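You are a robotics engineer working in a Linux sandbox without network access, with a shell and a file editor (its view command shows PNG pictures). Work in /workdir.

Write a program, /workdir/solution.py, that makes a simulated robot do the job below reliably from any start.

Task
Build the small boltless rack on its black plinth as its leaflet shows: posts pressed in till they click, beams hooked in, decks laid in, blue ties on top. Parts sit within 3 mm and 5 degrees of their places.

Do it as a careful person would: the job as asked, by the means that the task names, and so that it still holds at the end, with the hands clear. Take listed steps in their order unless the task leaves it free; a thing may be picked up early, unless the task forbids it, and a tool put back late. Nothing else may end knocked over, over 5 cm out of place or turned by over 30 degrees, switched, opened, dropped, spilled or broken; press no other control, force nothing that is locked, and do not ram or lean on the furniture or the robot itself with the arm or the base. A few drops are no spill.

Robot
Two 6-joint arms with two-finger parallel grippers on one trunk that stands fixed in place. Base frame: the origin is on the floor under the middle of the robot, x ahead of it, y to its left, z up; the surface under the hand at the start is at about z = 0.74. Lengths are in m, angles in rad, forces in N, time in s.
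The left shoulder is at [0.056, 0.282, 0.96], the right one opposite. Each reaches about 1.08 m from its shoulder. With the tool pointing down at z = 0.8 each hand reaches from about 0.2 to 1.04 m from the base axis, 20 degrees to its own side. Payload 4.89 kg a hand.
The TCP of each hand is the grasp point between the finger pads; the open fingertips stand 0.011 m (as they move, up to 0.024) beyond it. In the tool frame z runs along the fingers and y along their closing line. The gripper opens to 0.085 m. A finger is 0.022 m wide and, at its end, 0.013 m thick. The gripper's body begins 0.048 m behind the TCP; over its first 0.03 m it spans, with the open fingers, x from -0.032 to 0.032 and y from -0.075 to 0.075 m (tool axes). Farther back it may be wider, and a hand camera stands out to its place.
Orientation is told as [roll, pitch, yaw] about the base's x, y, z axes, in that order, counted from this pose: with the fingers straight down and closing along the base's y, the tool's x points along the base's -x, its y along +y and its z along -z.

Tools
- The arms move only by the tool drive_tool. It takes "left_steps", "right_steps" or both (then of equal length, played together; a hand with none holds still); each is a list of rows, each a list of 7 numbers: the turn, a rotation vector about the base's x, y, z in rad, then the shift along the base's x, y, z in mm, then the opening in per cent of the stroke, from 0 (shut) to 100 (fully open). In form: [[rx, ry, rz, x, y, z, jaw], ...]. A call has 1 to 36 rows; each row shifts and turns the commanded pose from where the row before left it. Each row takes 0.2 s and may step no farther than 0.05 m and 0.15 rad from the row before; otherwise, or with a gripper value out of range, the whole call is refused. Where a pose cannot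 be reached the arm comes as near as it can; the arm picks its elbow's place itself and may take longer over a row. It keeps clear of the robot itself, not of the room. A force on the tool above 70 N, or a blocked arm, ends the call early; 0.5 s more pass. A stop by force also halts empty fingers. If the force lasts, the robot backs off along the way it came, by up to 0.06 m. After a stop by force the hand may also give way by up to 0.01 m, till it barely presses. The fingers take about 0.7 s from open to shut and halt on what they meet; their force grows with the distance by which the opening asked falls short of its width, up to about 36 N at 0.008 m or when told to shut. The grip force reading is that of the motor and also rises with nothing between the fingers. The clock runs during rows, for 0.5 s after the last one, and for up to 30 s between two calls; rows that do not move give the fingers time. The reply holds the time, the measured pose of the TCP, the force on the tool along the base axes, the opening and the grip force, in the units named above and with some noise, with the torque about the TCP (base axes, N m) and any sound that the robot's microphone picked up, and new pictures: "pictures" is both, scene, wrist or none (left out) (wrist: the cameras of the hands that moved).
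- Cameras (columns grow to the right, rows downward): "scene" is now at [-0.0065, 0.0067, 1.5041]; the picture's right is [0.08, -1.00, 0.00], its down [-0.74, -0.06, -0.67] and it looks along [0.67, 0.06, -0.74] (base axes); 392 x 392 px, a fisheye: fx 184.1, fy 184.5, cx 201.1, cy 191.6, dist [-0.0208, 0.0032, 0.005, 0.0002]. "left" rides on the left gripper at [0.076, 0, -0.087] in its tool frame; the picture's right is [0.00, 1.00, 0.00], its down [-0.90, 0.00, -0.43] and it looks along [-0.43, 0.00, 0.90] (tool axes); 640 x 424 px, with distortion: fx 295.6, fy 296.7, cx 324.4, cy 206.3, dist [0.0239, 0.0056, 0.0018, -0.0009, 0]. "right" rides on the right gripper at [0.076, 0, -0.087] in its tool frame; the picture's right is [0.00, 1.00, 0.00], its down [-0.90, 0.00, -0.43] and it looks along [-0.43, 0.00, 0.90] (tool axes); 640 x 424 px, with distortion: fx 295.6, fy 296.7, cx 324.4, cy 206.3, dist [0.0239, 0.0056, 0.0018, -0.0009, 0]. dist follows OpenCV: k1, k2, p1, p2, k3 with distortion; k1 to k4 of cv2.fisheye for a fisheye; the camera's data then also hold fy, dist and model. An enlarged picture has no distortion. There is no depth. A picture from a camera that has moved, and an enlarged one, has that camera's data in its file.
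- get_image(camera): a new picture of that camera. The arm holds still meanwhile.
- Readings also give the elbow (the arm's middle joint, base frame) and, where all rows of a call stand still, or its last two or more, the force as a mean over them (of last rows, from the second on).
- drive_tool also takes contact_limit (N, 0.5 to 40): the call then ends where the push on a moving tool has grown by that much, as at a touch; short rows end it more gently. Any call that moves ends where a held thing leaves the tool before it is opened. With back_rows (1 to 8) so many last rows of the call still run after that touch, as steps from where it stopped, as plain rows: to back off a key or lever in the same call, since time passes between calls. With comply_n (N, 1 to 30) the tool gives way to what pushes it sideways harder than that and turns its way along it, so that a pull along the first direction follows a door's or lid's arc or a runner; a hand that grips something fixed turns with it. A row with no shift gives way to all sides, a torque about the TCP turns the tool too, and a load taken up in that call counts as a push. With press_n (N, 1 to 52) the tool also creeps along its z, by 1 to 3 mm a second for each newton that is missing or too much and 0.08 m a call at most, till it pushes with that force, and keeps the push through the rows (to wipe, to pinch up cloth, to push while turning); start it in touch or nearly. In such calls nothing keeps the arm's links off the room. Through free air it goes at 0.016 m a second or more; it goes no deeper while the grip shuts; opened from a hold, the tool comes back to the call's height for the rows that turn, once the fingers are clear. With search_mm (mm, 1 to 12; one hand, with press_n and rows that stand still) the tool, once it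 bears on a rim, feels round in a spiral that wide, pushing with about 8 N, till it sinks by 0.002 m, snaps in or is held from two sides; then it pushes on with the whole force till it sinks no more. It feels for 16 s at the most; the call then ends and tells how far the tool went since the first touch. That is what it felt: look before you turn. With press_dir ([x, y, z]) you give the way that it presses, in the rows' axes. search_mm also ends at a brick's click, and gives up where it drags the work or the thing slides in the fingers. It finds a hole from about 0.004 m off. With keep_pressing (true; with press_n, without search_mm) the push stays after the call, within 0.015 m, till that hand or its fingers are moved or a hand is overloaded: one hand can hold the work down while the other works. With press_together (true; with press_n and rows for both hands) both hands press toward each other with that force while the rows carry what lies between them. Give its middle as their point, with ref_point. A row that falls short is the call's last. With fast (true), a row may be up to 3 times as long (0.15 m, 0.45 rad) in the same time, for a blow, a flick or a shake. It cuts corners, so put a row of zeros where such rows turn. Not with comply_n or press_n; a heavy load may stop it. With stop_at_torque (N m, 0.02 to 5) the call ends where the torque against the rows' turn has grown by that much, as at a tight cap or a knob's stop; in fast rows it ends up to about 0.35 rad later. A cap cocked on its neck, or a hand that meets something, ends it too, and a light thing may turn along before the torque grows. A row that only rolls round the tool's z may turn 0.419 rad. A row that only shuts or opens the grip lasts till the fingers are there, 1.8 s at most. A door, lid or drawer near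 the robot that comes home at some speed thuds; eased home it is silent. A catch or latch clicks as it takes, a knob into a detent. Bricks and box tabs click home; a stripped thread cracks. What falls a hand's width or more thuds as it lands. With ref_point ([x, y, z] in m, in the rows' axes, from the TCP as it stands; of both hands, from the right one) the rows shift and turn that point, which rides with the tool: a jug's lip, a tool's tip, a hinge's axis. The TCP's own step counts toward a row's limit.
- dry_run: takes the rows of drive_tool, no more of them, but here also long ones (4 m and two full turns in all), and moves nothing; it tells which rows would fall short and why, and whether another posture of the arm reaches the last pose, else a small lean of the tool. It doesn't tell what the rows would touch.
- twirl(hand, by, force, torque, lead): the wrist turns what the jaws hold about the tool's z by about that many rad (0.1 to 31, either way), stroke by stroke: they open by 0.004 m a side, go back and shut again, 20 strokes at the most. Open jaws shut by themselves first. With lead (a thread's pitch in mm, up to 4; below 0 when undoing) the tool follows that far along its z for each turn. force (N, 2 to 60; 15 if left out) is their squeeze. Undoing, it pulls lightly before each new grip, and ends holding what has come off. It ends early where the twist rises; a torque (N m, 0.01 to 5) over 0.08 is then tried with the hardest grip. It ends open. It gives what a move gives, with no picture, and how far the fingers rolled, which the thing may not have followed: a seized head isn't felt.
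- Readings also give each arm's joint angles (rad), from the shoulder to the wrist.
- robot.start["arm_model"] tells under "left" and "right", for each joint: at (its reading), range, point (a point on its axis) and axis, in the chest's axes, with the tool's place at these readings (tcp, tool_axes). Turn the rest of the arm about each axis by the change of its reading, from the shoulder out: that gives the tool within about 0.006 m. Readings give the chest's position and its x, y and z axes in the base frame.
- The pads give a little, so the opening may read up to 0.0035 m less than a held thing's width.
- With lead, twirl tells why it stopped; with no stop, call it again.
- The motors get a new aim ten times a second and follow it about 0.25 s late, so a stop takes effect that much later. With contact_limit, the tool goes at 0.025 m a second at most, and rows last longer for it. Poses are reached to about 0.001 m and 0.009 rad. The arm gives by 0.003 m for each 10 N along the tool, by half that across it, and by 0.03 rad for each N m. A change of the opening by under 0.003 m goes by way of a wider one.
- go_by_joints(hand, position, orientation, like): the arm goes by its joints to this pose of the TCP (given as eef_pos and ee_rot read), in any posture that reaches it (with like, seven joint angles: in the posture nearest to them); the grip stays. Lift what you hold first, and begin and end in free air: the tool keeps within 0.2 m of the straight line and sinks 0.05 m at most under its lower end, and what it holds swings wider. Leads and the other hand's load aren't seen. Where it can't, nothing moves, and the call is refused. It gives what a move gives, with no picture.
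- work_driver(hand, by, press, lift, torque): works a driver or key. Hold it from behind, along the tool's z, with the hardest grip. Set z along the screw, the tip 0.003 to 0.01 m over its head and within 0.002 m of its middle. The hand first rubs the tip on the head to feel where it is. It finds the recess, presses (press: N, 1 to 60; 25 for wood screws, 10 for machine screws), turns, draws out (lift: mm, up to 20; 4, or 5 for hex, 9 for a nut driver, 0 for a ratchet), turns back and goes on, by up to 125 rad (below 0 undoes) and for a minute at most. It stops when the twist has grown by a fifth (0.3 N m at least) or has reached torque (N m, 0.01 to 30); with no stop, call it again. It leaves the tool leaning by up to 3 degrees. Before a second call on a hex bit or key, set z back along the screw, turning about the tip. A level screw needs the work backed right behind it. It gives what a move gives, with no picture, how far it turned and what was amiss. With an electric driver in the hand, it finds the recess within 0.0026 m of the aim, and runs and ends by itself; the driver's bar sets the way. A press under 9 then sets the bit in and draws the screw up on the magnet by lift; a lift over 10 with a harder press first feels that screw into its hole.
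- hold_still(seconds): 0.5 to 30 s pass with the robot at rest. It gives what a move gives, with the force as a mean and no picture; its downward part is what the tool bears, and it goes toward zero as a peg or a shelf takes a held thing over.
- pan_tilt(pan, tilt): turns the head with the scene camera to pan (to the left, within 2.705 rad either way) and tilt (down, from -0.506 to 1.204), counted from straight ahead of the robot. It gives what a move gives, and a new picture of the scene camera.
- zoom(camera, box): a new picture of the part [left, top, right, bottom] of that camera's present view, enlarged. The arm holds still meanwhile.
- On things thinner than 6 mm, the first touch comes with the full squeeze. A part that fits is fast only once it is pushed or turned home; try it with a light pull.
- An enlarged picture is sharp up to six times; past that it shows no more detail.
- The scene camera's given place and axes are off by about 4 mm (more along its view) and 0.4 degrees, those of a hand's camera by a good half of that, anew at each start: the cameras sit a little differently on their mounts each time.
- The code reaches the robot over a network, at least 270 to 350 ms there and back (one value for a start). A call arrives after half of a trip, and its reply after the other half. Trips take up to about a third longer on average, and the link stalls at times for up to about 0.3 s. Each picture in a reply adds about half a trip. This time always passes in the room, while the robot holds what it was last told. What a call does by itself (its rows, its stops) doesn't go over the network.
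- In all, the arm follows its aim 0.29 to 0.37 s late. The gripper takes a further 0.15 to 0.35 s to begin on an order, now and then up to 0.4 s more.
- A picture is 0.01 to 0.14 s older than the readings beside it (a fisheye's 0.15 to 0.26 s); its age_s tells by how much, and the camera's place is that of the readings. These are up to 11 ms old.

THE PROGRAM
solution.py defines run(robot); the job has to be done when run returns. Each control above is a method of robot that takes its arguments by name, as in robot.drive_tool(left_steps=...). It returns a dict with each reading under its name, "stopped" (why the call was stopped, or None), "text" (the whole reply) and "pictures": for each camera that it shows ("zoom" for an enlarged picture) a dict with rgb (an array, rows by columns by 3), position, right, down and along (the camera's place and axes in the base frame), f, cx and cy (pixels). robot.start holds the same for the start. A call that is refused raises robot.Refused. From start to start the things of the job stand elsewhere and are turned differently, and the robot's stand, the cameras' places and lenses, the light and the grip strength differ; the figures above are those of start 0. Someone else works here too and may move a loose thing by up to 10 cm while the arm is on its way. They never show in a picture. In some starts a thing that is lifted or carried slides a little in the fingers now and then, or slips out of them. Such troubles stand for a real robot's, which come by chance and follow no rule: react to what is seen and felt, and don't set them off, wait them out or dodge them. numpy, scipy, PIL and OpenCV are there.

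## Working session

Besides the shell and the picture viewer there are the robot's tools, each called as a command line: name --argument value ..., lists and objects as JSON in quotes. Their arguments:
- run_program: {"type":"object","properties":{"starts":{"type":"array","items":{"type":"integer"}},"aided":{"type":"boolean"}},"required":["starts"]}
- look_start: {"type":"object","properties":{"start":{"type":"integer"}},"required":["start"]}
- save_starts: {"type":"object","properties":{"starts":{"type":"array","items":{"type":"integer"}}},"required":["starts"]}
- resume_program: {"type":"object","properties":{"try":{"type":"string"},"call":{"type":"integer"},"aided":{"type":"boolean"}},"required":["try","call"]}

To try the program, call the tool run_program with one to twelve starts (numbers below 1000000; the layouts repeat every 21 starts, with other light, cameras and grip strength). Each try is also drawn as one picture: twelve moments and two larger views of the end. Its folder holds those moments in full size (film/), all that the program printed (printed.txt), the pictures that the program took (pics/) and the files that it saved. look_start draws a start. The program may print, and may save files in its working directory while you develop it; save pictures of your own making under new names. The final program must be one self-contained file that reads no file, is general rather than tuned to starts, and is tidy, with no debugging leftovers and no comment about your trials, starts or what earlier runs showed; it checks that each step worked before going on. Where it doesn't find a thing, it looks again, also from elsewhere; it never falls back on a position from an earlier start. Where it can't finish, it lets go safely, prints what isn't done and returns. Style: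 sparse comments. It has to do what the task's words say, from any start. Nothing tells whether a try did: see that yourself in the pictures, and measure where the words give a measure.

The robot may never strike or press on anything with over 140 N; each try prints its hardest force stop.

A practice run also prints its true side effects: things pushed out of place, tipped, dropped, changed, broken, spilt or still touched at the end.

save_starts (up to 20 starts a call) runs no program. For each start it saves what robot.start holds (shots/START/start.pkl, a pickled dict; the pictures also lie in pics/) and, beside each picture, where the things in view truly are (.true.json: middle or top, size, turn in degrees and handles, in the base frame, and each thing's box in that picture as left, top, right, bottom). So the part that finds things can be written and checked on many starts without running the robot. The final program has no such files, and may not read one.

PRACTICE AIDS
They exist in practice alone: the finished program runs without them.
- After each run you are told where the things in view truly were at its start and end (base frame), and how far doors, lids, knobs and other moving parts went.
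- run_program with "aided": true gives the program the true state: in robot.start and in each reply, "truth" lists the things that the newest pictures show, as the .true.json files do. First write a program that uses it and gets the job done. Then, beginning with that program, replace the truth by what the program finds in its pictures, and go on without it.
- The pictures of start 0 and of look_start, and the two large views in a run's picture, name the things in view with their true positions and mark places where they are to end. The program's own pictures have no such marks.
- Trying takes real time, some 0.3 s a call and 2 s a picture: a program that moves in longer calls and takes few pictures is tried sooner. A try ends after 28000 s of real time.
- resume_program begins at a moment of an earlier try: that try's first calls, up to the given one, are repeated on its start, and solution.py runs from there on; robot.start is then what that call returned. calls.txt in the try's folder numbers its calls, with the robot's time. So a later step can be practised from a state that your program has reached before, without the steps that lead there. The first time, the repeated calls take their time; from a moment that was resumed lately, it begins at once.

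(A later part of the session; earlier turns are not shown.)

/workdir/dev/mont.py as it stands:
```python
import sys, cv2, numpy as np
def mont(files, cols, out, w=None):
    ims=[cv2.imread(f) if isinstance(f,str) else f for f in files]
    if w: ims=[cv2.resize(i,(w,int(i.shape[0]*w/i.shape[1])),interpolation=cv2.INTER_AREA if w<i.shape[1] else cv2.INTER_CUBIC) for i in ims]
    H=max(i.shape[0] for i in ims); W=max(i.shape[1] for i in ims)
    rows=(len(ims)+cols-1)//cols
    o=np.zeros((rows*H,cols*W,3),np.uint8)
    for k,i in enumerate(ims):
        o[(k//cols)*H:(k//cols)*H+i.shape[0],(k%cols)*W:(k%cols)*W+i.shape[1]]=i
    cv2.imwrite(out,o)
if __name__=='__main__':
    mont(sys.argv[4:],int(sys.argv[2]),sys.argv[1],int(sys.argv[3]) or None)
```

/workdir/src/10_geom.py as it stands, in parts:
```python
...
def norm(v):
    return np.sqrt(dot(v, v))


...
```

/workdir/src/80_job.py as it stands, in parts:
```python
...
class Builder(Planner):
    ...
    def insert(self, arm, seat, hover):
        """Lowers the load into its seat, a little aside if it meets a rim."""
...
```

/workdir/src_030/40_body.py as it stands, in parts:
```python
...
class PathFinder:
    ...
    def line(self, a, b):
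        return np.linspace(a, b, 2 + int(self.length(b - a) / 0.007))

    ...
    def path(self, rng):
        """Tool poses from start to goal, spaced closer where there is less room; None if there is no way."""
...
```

View /workdir/dev/m.png

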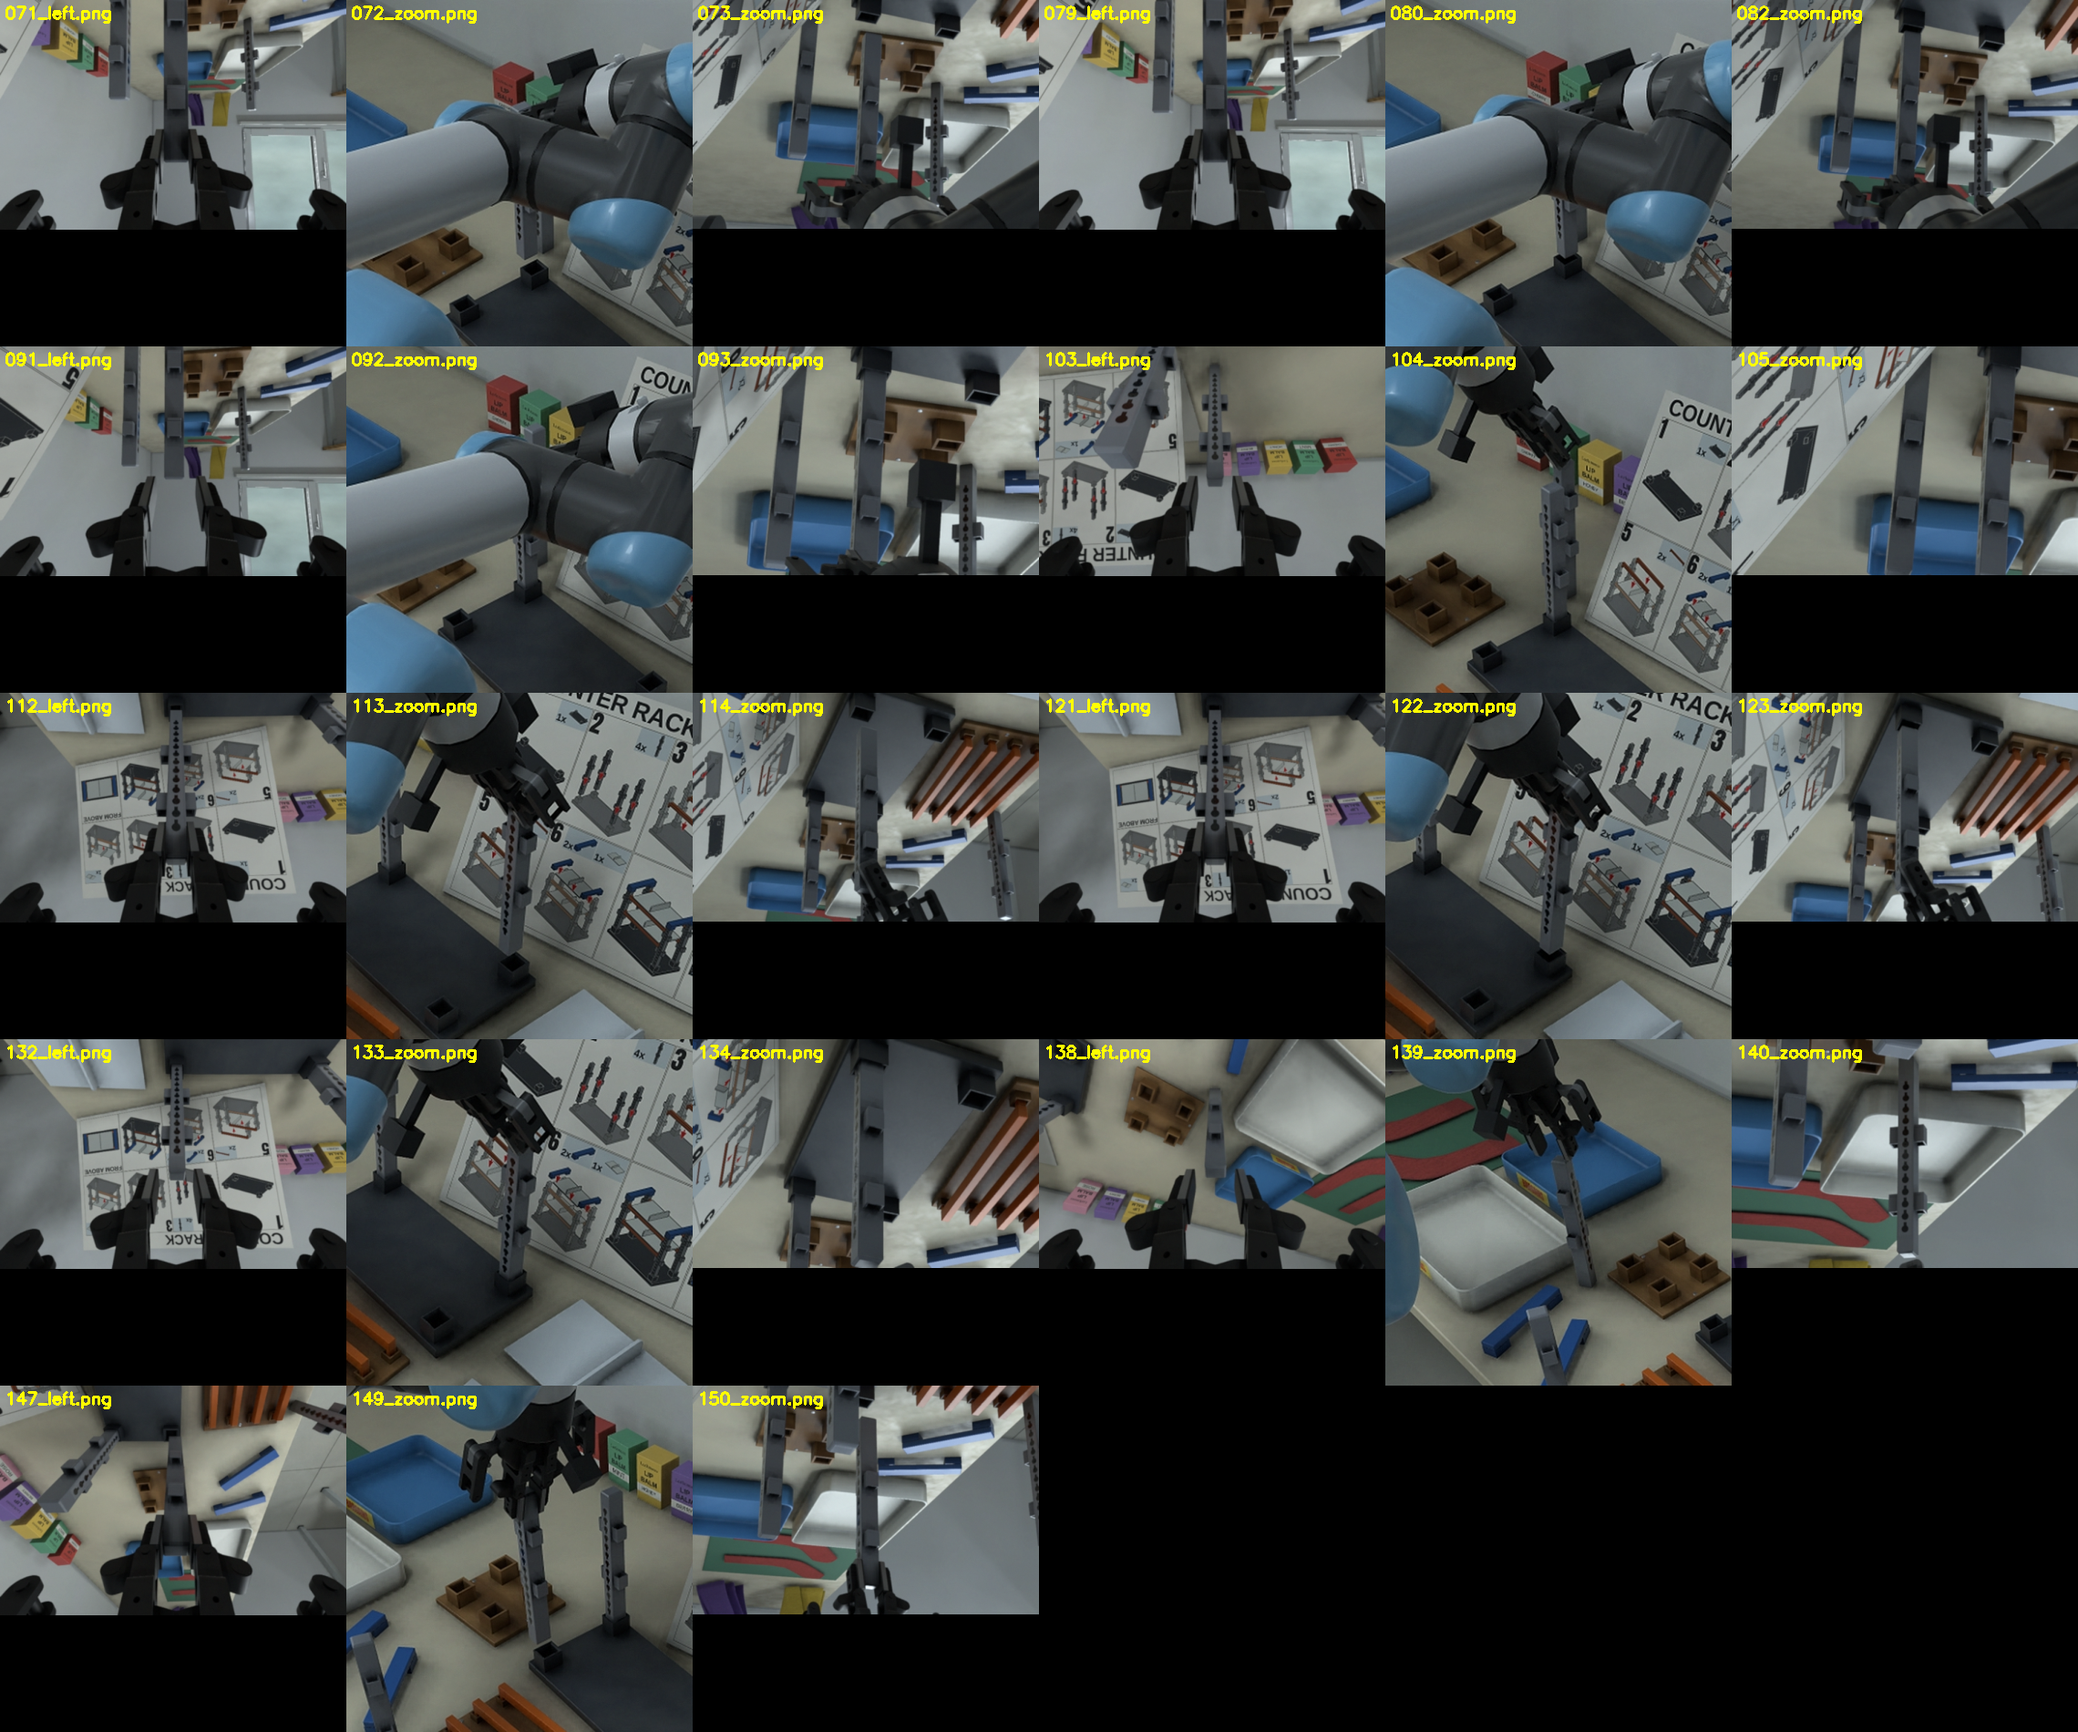

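```bash
cd /workdir && python3 - <<'E'
import cv2, sys, glob, json, numpy as np
sys.path.insert(0,'dev')
from mont import mont
p='runs/034_start216/pics/'
def load(n):
    j=json.load(open(p+n+'_zoom.json')); return cv2.imread(p+n+'_zoom.png'), j
def warp(n,target,f,S=420,up=None):
    i,j=load(n); c=np.array(j['position'])
    a=np.array(target)-c; a/=np.linalg.norm(a); r=np.cross(a,[0,0,1]); r/=np.linalg.norm(r); d=np.cross(a,r)
    Rv=np.array([r,d,a]); Rc=np.array([j['right'],j['down'],j['along']])
    Kv=np.array([[f,0,S/2],[0,f,S/2],[0,0,1]]); Kc=np.array([[j['f'],0,j['cx']],[0,j.get('fy',j['f']),j['cy']],[0,0,1]])
    o=cv2.warpPerspective(i,Kv@Rv@Rc.T@np.linalg.inv(Kc),(S,S),flags=cv2.INTER_AREA); o=cv2.convertScaleAbs(o,alpha=1.4)
    for g in range(0,S,70): cv2.line(o,(g,0),(g,S),(0,200,0),1); cv2.line(o,(0,g),(S,g),(0,200,0),1)
    cv2.putText(o,n,(5,20),0,0.7,(0,255,255),2); return o
ims=[warp(n,(0.88,-0.08,0.85),1100) for n in ['010','061','072','080','092','104','113','122','133','540']]
ims+=[warp(n,(0.9,-0.08,0.85),420) for n in ['062','073','082','093','105','114','123','134','140','150']]
mont(ims,5,'dev/m.png')
E
```

```text
(no output)
```

View /workdir/dev/m.png

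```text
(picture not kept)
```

```bash
cd /workdir && grep -n "BACKDROP" -r src | head -20; grep -n "zones" -r src | head -20
```

```text
src/75_moves.py:45:        return [(BACKDROP, self.rack.pose)] + [(UNSEEN, self.rack.pose)] * self.unseen
src/80_job.py:124:        self.votes = Votes(views, corner, (1.06, 0.78, 0.24), [(BACKDROP, self.rack.pose)])
src/50_grasps.py:155:BACKDROP = Shape([box((-110, 380), (150, 400), (0, 110)), box((-110, 380), (185, 400), (0, 280)),
src/75_moves.py:42:    def zones(self):
src/75_moves.py:48:        path = PathFinder(arm.body, arm.aim, goal, self.solids(arm), self.zones).path(self.rng)
src/75_moves.py:97:            room = arm.body.room(poses, self.solids(arm), self.zones)
src/80_job.py:204:                           [s for s in self.solids(arm) if s[1] is not before], self.zones)
src/80_job.py:371:        costs = [rate(arm.side, ways, way, solids, self.zones) + 0.3 * (gap(arm.aim, place)[0] > 0.25)
src/78_plan.py:37:        return [best_rates(arm.side, part.kind, ways, solids, self.zones) for arm in self.rig.arms]
src/78_plan.py:177:                    cost += rate(arm.side, one_grasp(G, width), Way([T]), solids + [balls], self.zones)[0]
src/78_plan.py:203:                costs = sum(rate(arm.side, fingertips, way, others + part.bumps, self.zones) for way in ways)
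src/78_plan.py:211:        return rate(arm.side, one_grasp(inverse(arm.held), arm.width), way, self.solids(arm)[:-1], self.zones)[0] + way.cost
src/50_grasps.py:95:def rate(side, grasps, way, solids, zones):
src/50_grasps.py:108:            above[left] = np.minimum(above[left], distance_to(zones, apply(T[left], bulk[:, :3]), bulk[:, 3]))
src/50_grasps.py:121:def best_rates(side, kind, ways, solids, zones):
src/50_grasps.py:127:            costs[i] = rate(side, grasps, way, solids, zones) + way.cost
src/40_body.py:84:    def room(self, T, solids, zones=()):
src/40_body.py:85:        """For each tool pose: the gap to the solids and table, the gap to the zones of clutter, the spare reach."""
src/40_body.py:92:                     np.minimum(distance_to(zones, points, self.radii), lowest - CLUTTER_Z), spare]
src/40_body.py:116:    def __init__(self, body, start, goal, solids, zones):
src/40_body.py:117:        self.room = lambda c: body.room(poses_at(c), solids, zones)
```

```bash
cd /workdir && cat src/40_body.py src/75_moves.py && sed -n 85,175p src/50_grasps.py
```

```text
# ---------------------------------------------------------------- reach, clearance and paths

TOOL_DOWN = np.diag([-1.0, 1.0, -1.0])
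UPPER_ARM, FOREARM, WRIST_ASIDE, WRIST_LINK, TOOL_LENGTH = 0.425, 0.392, 0.134, 0.1, 0.242
LINK_RADII = np.repeat([0.06, 0.065, 0.055, 0.068, 0.058, 0.05], [4, 1, 6, 3, 3, 2])
CLUTTER_Z = TABLE_Z + 0.045
OVER_TABLE_X = 0.7
FAR = 0.06


def linkage(side, T):
    """For tool poses: the reach to spare (below zero: not reached), the last joint's heading, the links' balls."""
    base = np.array([0.06, 0.42 * side, 0.96])
    x, z = T[:, :3, 0], T[:, :3, 2]
    wrist = T[:, :3, 3] - TOOL_LENGTH * z
    out = np.hypot(*(wrist - base).T[:2])
    swing = heading((wrist - base).T) + side * np.arcsin(np.minimum(WRIST_ASIDE / out, 1))
    ahead = np.stack([np.cos(swing), np.sin(swing), 0 * swing], 1)
    inward = -side * np.cross(Z, ahead)
    link = unit(np.cross(z, -side * inward))
    knee = wrist - WRIST_LINK * link
    joint = knee - WRIST_ASIDE * inward
    span = norm(joint - base)
    rise = np.arcsin((joint - base)[:, 2] / span) + np.arccos(
        np.clip((UPPER_ARM ** 2 + span ** 2 - FOREARM ** 2) / (2 * UPPER_ARM * span), -1, 1))
    elbow = base + UPPER_ARM * (np.cos(rise)[:, None] * ahead + np.sin(rise)[:, None] * Z)
    roll = np.arctan2(dot(np.cross(link, x), z), -dot(link, x))
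    spare = np.min([UPPER_ARM + FOREARM - span, 0.3 * (2.98 - np.abs(roll)), out - 0.24, dot(joint - base, ahead) - 0.15,
                    0.3 * (0.92 - np.abs(dot(z, inward))), 0.3 * (0.75 + dot(z, ahead)), 0.3 * (0.4 - z[:, 2])], 0)
    balls = [base + t * (elbow - base) + 0.138 * inward for t in (0.4, 0.6, 0.8, 1)] + [elbow]
    balls += [elbow + t * (joint - elbow) for t in np.arange(1, 7) / 7] + [joint + t * inward for t in (-0.01, 0.025, 0.06)]
    balls += [knee - 0.022 * link, knee + 0.04 * link, wrist - 0.022 * z, wrist + 0.03 * z, wrist + 0.07 * z]
    return spare, swing + roll, np.stack(balls, 1)


def hand_balls(width):
    """Balls (x, y, z, radius) in the tool frame that fill the hand."""
    w, tip = width / MM / 2, fingertip(width) / MM
    knuckle = np.array([w + 25.5, tip - 51])
    crank = np.array([55.2, -63.5]) + np.array([6.9, -23.8]) * width / 0.085
    balls = [(0, 0, -80, 32), (0, 0, -92, 40), (0, 0, -120, 41), (0, 0, -145, 41),
             (84, 0, -96, 25), (55, 0, -122, 20), (-40, 0, -98, 25)]
    for sx, sy in itertools.product(SIGNS, SIGNS):
        balls += [(4.5 * sx, sy * (w + 6.5), tip - back, 6.5) for back in (6.5, 16, 26, 36)]
        balls += [(8 * sx, sy * (w + out), tip - 3, 3) for out in (3, 8)]
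        balls += [(4 * sx, sy * y, z, 11) for y, z in ((w + 15, tip - 40), knuckle, (knuckle + crank) / 2, crank)]
        balls += [(9 * sx, sy * (w / 2 + 10), tip / 2 - 61, 12)]
    return np.array(balls) * MM


def distance_to(things, points, radii):
    """The least gap between each row of balls and the things, given as (shape, pose) or as balls."""
    flat, radii = points.reshape(-1, 3), np.broadcast_to(radii, points.shape[:-1]).ravel()
    least, reach, columns = np.full(len(flat), FAR), radii + FAR, flat.T.copy()
    for thing in things:
        if isinstance(thing, tuple):
            shape, T = thing
            local = T[:3, :3].T @ (columns - T[:3, 3:])
            near = (np.abs(local - shape.middle[:, None]) - shape.half[:, None]).max(0) < reach
            gaps = shape.distance(local.T[near])
        else:
            low, high = (thing[:, :3] - thing[:, 3:]).min(0), (thing[:, :3] + thing[:, 3:]).max(0)
            near = np.maximum(low[:, None] - columns, columns - high[:, None]).max(0) < reach
            gaps = (cdist(flat[near], thing[:, :3]) - thing[:, 3]).min(1)
        least[near] = np.minimum(least[near], gaps - radii[near])
    return least.reshape(points.shape[:-1]).min(-1)


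class Body:
    """An arm with its fingers at some opening, perhaps with a load given as (shape, pose in the tool)."""

    def __init__(self, side, width, load=None):
        self.side, self.hand, self.laden = side, hand_balls(width), bool(load)
        if load:
            points = apply(load[1], load[0].points[::3])
            self.hand = np.r_[self.hand, np.c_[points, 0 * points[:, 0]]]
        self.radii = np.r_[self.hand[:, 3], LINK_RADII]

    def balls(self, T):
        return np.c_[np.r_[apply(T, self.hand[:, :3]), linkage(self.side, T[None])[2][0]], self.radii]

    def room(self, T, solids, zones=()):
        """For each tool pose: the gap to the solids and table, the gap to the zones of clutter, the spare reach."""
        spare, _, links = linkage(self.side, T)
        hand = apply(T, self.hand[:, :3])
        points = np.concatenate([hand, links], 1)
        lowest = (points[..., 2] - self.radii).min(1)
        own = norm(hand[:, 4:5] - links[:, 7:14]).min(1) - 0.085
        return np.c_[np.min([distance_to(solids, points, self.radii), lowest - TABLE_Z, own], 0),
                     np.minimum(distance_to(zones, points, self.radii), lowest - CLUTTER_Z), spare]


def coordinates(side, T):
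    """Place, tilt and unwound spin of a tool pose; straight lines in these suit the wrist."""
    axis = np.cross(-Z, T[:3, 2])
    tilt = unit(axis) * np.arctan2(norm(axis), -T[2, 2])
    spin = heading((turn(-tilt) @ T[:3, :3] @ TOOL_DOWN)[:, 0])
    spin += 2 * np.pi * np.round((linkage(side, T[None])[1][0] - spin) / (2 * np.pi))
    return np.r_[T[:3, 3], tilt[:2], spin]


def poses_at(c):
    return pose(c[:, :3], turn(c[:, 3:] * [1, 1, 0]) @ turn(c[:, 3:] * Z) @ TOOL_DOWN)


class PathFinder:
    """Grows trees of straight moves from both ends till they meet.

    The margin wanted tapers off near the ends. A load is kept over the table if that can be done.
    """

    SCALE = np.array([1, 1, 1, 0.2, 0.2, 0.12])

    def __init__(self, body, start, goal, solids, zones):
        self.room = lambda c: body.room(poses_at(c), solids, zones)
        self.ends = np.array([coordinates(body.side, T) for T in (start, goal)])
        self.end_room, self.wanted = self.room(self.ends), 0.0
        self.brink = min(OVER_TABLE_X, self.ends[:, 0].min() - 0.02) * body.laden

    def length(self, move):
        return norm(move * self.SCALE)

    def line(self, a, b):
        return np.linspace(a, b, 2 + int(self.length(b - a) / 0.007))

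    def advance(self, a, b):
        """The last free point on the line from a to b."""
        c = self.line(a, b)
        for stride in (6, 1):
            away = self.length(c[::stride, None] - self.ends)[..., None]
            need = (self.end_room - 1.5 * MM + away * [4 * self.wanted, 0.2, 0.05]).min(1)
            tight = (self.room(c[::stride]) < np.minimum(need, [self.wanted, 0.015, 0.008])).any(1)
            tight |= (c[::stride, 0] < self.brink) & (self.wanted > 0.01)
            if tight.any():
                c = c[:max(1, (tight.argmax() - 1) * stride + 1)]
        return c[-1]

    def joined(self, a, b):
        return self.length(self.advance(a, b) - b) < 1e-9

    def grow(self, tree, rng):
        """Adds a branch: one that backs out of a tight place, or one toward a random pose."""
        if rng.random() < 0.6:
            route = tree[int(len(tree) * rng.random() ** 2)]
            ways = np.array([Z, -poses_at(route[-1][None])[0, :3, 2], -X, rng.normal(size=3)])
            shift = rng.uniform(0, 0.2, 4) * (rng.random(4) < [0.6, 0.3, 0.3, 0.2]) @ ways
            target = route[-1] + np.r_[shift, rng.normal(size=3) * 0.3 * (rng.random(3) < 0.25)]
        else:
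            target = self.ends[0] + rng.random(6) * (self.ends[1] - self.ends[0])
            target += (rng.normal(size=6) + [-0.5, 0, 1.2, 0, 0, 0]) * [0.08, 0.08, 0.08, 0.2, 0.2, 0.25]
            route = min(tree, key=lambda r: self.length(r[-1] - target))
        point = self.advance(route[-1], target)
        return route + [point] if self.length(point - route[-1]) > 0.01 else None

    def route(self, tries, rng):
        trees = [[[end]] for end in self.ends]
        if self.joined(*self.ends):
            return self.ends
        for i in range(tries):
            own, other = trees[i % 2], trees[1 - i % 2]
            branch = self.grow(own, rng)
            if branch:
                own.append(branch)
                nearest = min(other, key=lambda r: self.length(r[-1] - branch[-1]))
                if self.joined(nearest[-1], branch[-1]):
                    return (branch + nearest[::-1])[::1 - 2 * (i % 2)]
        return None

    def straighten(self, route):
        points = np.concatenate([self.line(a, b)[:-1:5] for a, b in zip(route, route[1:])] + [route[-1:]])
        kept, i = [points[0]], 0
        while i < len(points) - 1:
            i = next(j for j in range(len(points) - 1, i, -1) if j == i + 1 or self.joined(points[i], points[j]))
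            kept.append(points[i])
        return kept

    def paced(self, a, b):
        c = self.line(a, b)
        pace = np.clip(0.7 * ndimage.minimum_filter1d(self.room(c)[:, 0], 5), 0.006, 0.03)
        clock = np.r_[0, np.cumsum(self.length((c[1] - c[0]) * [1, 1, 1, 1.3, 1.3, 2]) / pace[1:])]
        ticks = np.r_[np.linspace(0, clock[-1], 2 + int(clock[-1]))[1:], clock[-1]]
        return a + np.outer(np.interp(ticks, clock, np.linspace(0, 1, len(c))), b - a)

    def path(self, rng):
        """Tool poses from start to goal, spaced closer where there is less room; None if there is no way."""
        for self.wanted, tries in ((0.03, 100), (0.016, 400), (0.008, 1200)):
            route = self.route(tries, rng)
            if route is not None:
                route = self.straighten(self.straighten(route)[::-1])[::-1]
                return poses_at(np.concatenate([self.paced(a, b) for a, b in zip(route, route[1:])]))
        return None


# ---------------------------------------------------------------- moving about and looking

PARKED_EYE = np.array([0.50, 0.46, 1.17])
UNSEEN = Shape([box(1600, (-450, 400), (0, 235))], 1e3)


def corners(low, high):
    return np.array(list(itertools.product(*zip(low, high))))


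def backed_off(tool, share=1.0):
    return shifted(tool, -share * BACK_OFF * tool[:3, 2])


def camera_poses(eye, target, rolls):
    """Tool poses that put the camera at the eye, with the target well clear of the fingers in the picture."""
    along = unit(target - eye)
    right = unit(np.cross(Z, along * [1, 1, 0] + 1e-4 * X))
    C = pose(eye, np.c_[right, np.cross(along, right), along])
    return C @ pose(rotation=turn(np.outer(rolls, Z)) @ turn(-9 * DEG * X)) @ inverse(CAMERA_IN_TOOL)


class Worker:
    """Moves the arms among the things that are known."""

    def __init__(self, robot):
        self.rig = Rig(robot)
        self.rng = np.random.default_rng(0)
        self.rack, self.votes, self.built, self.loose, self.unseen = None, None, [], [], True

    def rack_solids(self, slots):
        return [(SHAPES['plinth'], self.rack.pose)] + [(SHAPES[s.kind], self.rack.pose @ s.pose) for s in slots]

    def solids(self, arm):
        other = self.rig.other(arm)
        return ([p.solid for p in self.loose if p is not arm.load] + (self.rack_solids(self.built) if self.rack else []) +
                [other.body.balls(other.tool) + [0, 0, 0, 0.004]])

    @property
    def zones(self):
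        if self.rack is None:
            return [(UNSEEN, flat_pose(0.9, 0, TABLE_Z, -90 * DEG))]
        return [(BACKDROP, self.rack.pose)] + [(UNSEEN, self.rack.pose)] * self.unseen

    def travel(self, arm, goal):
        path = PathFinder(arm.body, arm.aim, goal, self.solids(arm), self.zones).path(self.rng)
        if path is None:
            raise Trouble(f'no free way for the {arm.name} arm')
        arm.trail = []
        stop = arm.follow(path, still=1)
        self.check(arm)
        if stop:
            raise Trouble(f'the {arm.name} arm was stopped on its way')
        if gap(arm.tool, goal)[0] > 4 * MM:
            arm.aim = arm.tool
            self.glide(arm, goal)
        arm.trail = [goal]

    def glide(self, arm, goal):
        """A straight, careful move that is noted, so that the hand can go back the same way."""
        stop = arm.slide(goal, 6 * MM, contact_limit=5, still=1)
        self.check(arm)
        if stop:
            raise Trouble(f'the {arm.name} hand met something')
        arm.trail.append(goal)

    def withdraw(self, arm):
        while arm.trail:
            arm.slide(arm.trail.pop(), 4 * MM, contact_limit=12, still=1)

    def check(self, arm):
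        """Makes sure that the last move neither lost the load nor brought a link against something."""
        if arm.load and arm.width < 1.5 * MM:
            part, arm.load = arm.load, None
            self.loose.remove(part)
            arm.trail = [backed_off(arm.aim)]
            raise Trouble(f'the {part.kind} slipped out of the fingers')
        if 'leant on' in self.rig.reply['text']:
            raise Trouble(f'the {arm.name} arm touched something')

    def park(self, arm):
        """Draws the arm back to where it is out of the way and its camera watches the rack."""
        target = (self.rack.pose[:3, 3] if self.rack else np.array([0.85, 0, TABLE_Z])) + 0.1 * Z
        goal = camera_poses(PARKED_EYE * [1, arm.side, 1] + 0.15 * X * bool(arm.load), target, [0])[0]
        if gap(arm.aim, goal)[0] > 0.02 or gap(arm.aim, goal)[1] > 0.1:
            self.travel(arm, goal)
        if arm.opening < STROKE and not arm.load:
            arm.set_jaws(STROKE)

    def look_from(self, arm, eye, target):
        """A picture of the target from the eye, or from as near to it as the arm gets."""
        home = PARKED_EYE * [1, arm.side, 1] + 0.05 * Z
        for share in np.arange(0, 1, 0.1):
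            poses = camera_poses(eye + share * (home - eye), target, np.arange(-180, 180, 15) * DEG)
            room = arm.body.room(poses, self.solids(arm), self.zones)
            poses = poses[(room > [0.04, 0.02, 0.015]).all(1)]
            if len(poses):
                self.travel(arm, poses[np.argmin(poses[:, 2, 2] + 0.12 * poses[:, 0, 0])])
                return arm.look()
        return arm.look()
    return steps + [[Slot(end, 'tie', (x, 0, PLINTH_TOP + 193), tie_way) for end, x in ends]]


def grips(way, grasps):
    """The tool poses along a way for these grasps, twisted about the fingertips."""
    poses, R = np.array([T @ grasps for T in way.poses]), turn(way.twist)
    to_tips = 18 * MM * poses[..., :3, 2]
    return pose(poses[..., :3, 3] + to_tips - to_tips @ R.T, R @ poses[..., :3, :3])


def rate(side, grasps, way, solids, zones):
    """The cost of each grasp for letting go or taking hold at the way's first pose and carrying along the rest."""
    at, *onward = grips(way, grasps.poses)
    poses = np.array([shifted(at, -share * BACK_OFF * at[:, :3, 2]) for share in (0, 0.5, 1)] + onward)
    spare, _, links = linkage(side, poses.reshape(-1, 4, 4))
    spare, bulk = spare.reshape(len(poses), -1).min(0), hand_balls(0)[:7]
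    above = np.c_[apply(at, bulk[:, :3])[..., 2] - bulk[:, 3], links[:len(at), :, 2] - LINK_RADII].min(1) - CLUTTER_Z
    gaps = np.where((spare > 3 * MM) & (above > -0.02), FAR, -1)
    for width, (i, T) in itertools.product(np.unique(grasps.widths), enumerate(poses)):
        left = np.flatnonzero((gaps > MM) & (grasps.widths == width))
        if len(left):
            body = Body(side, width + way.jaw_room * (i < 3))
            gaps[left] = np.minimum(gaps[left], body.room(T[left], solids)[:, 0])
            above[left] = np.minimum(above[left], distance_to(zones, apply(T[left], bulk[:, :3]), bulk[:, 3]))
    cost = (2 * np.clip(1 - spare / 0.025, 0, 1) ** 2 + 3 * np.clip(1 - gaps / 0.011, 0, 1) ** 2 +
            np.clip(1 - above / 0.01, 0, 6) + 1 + at[:, 2, 2] + 0.15 * (1 + at[:, 0, 0]))
    return np.where(gaps > MM, cost, np.inf)


def room_to_turn(kind, way, grasps, solids):
    """For each grasp, whether the part is free to follow the way's twist."""
    twisted = np.r_[grips(way, grasps)[0] @ inverse(grasps), way.poses[:1]]
    gaps = distance_to(solids, apply(twisted, CORES[kind][0]), 0)
    return gaps[:-1] > min(gaps[-1], 14 * MM) - 2 * MM


def best_rates(side, kind, ways, solids, zones):
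    """For each grasp the least cost over the ways, and the way that has it."""
    grasps = GRASPS[kind]
    costs = np.full((len(ways), len(grasps.costs)), np.inf)
    for i, way in enumerate(ways):
        if np.min(costs + grasps.costs) + 2.5 > way.cost:
            costs[i] = rate(side, grasps, way, solids, zones) + way.cost
            left = np.flatnonzero(np.isfinite(costs[i]))
            if way.twist.any() and len(left):
                costs[i, left[~room_to_turn(kind, way, grasps.poses[left], solids)]] = np.inf
    return costs.min(0), [ways[i] for i in costs.argmin(0)]


def ways_out(part):
    """Ways to lift a part; one that is not in a holder may also turn or roll a little as the fingers shut."""
    upright, along = part.pose[2, 2] > 0.99, part.pose[:3, :3] @ LONG_AXES[part.kind]
    if upright:
        axes = [along if part.kind == 'beam' else Z] * int(part.pose[2, 3] < TABLE_Z + 4 * MM)
    else:
        axes = [along, Z]
    twists = [(Z, 0)] + [(axis, s * a) for a in (8, 16, 26) for axis in axes for s in SIGNS if part.kind != 'deck']
    poses = [part.pose, shifted(part.pose, LIFT * Z)]
    return [Way(poses, abs(a) * 0.3, JAW_ROOM + abs(a) * 0.6 * MM, axis * a * DEG) for axis, a in twists]


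def ways_in(slot, plinth):
    """Ways into a slot, from the seat backwards; a beam at the end of the reach may go in leaning."""
    ways = []
    for lean, flip in itertools.product((0, 4, 8, 12) if slot.kind == 'beam' else (0,), (np.eye(4), HALF_TURN)):
        seat = slot.pose @ turned(np.eye(4), X * lean * DEG, 8 * MM * Z) @ flip
        ways.append(Way([plinth @ shifted(seat, by) for by in (0 * Z, *slot.way[::-1])], lean * 0.3))
    return ways


BACKDROP = Shape([box((-110, 380), (150, 400), (0, 110)), box((-110, 380), (185, 400), (0, 280)),
                  box(2400, (340, 500), (0, 1200))], 1e3)
```

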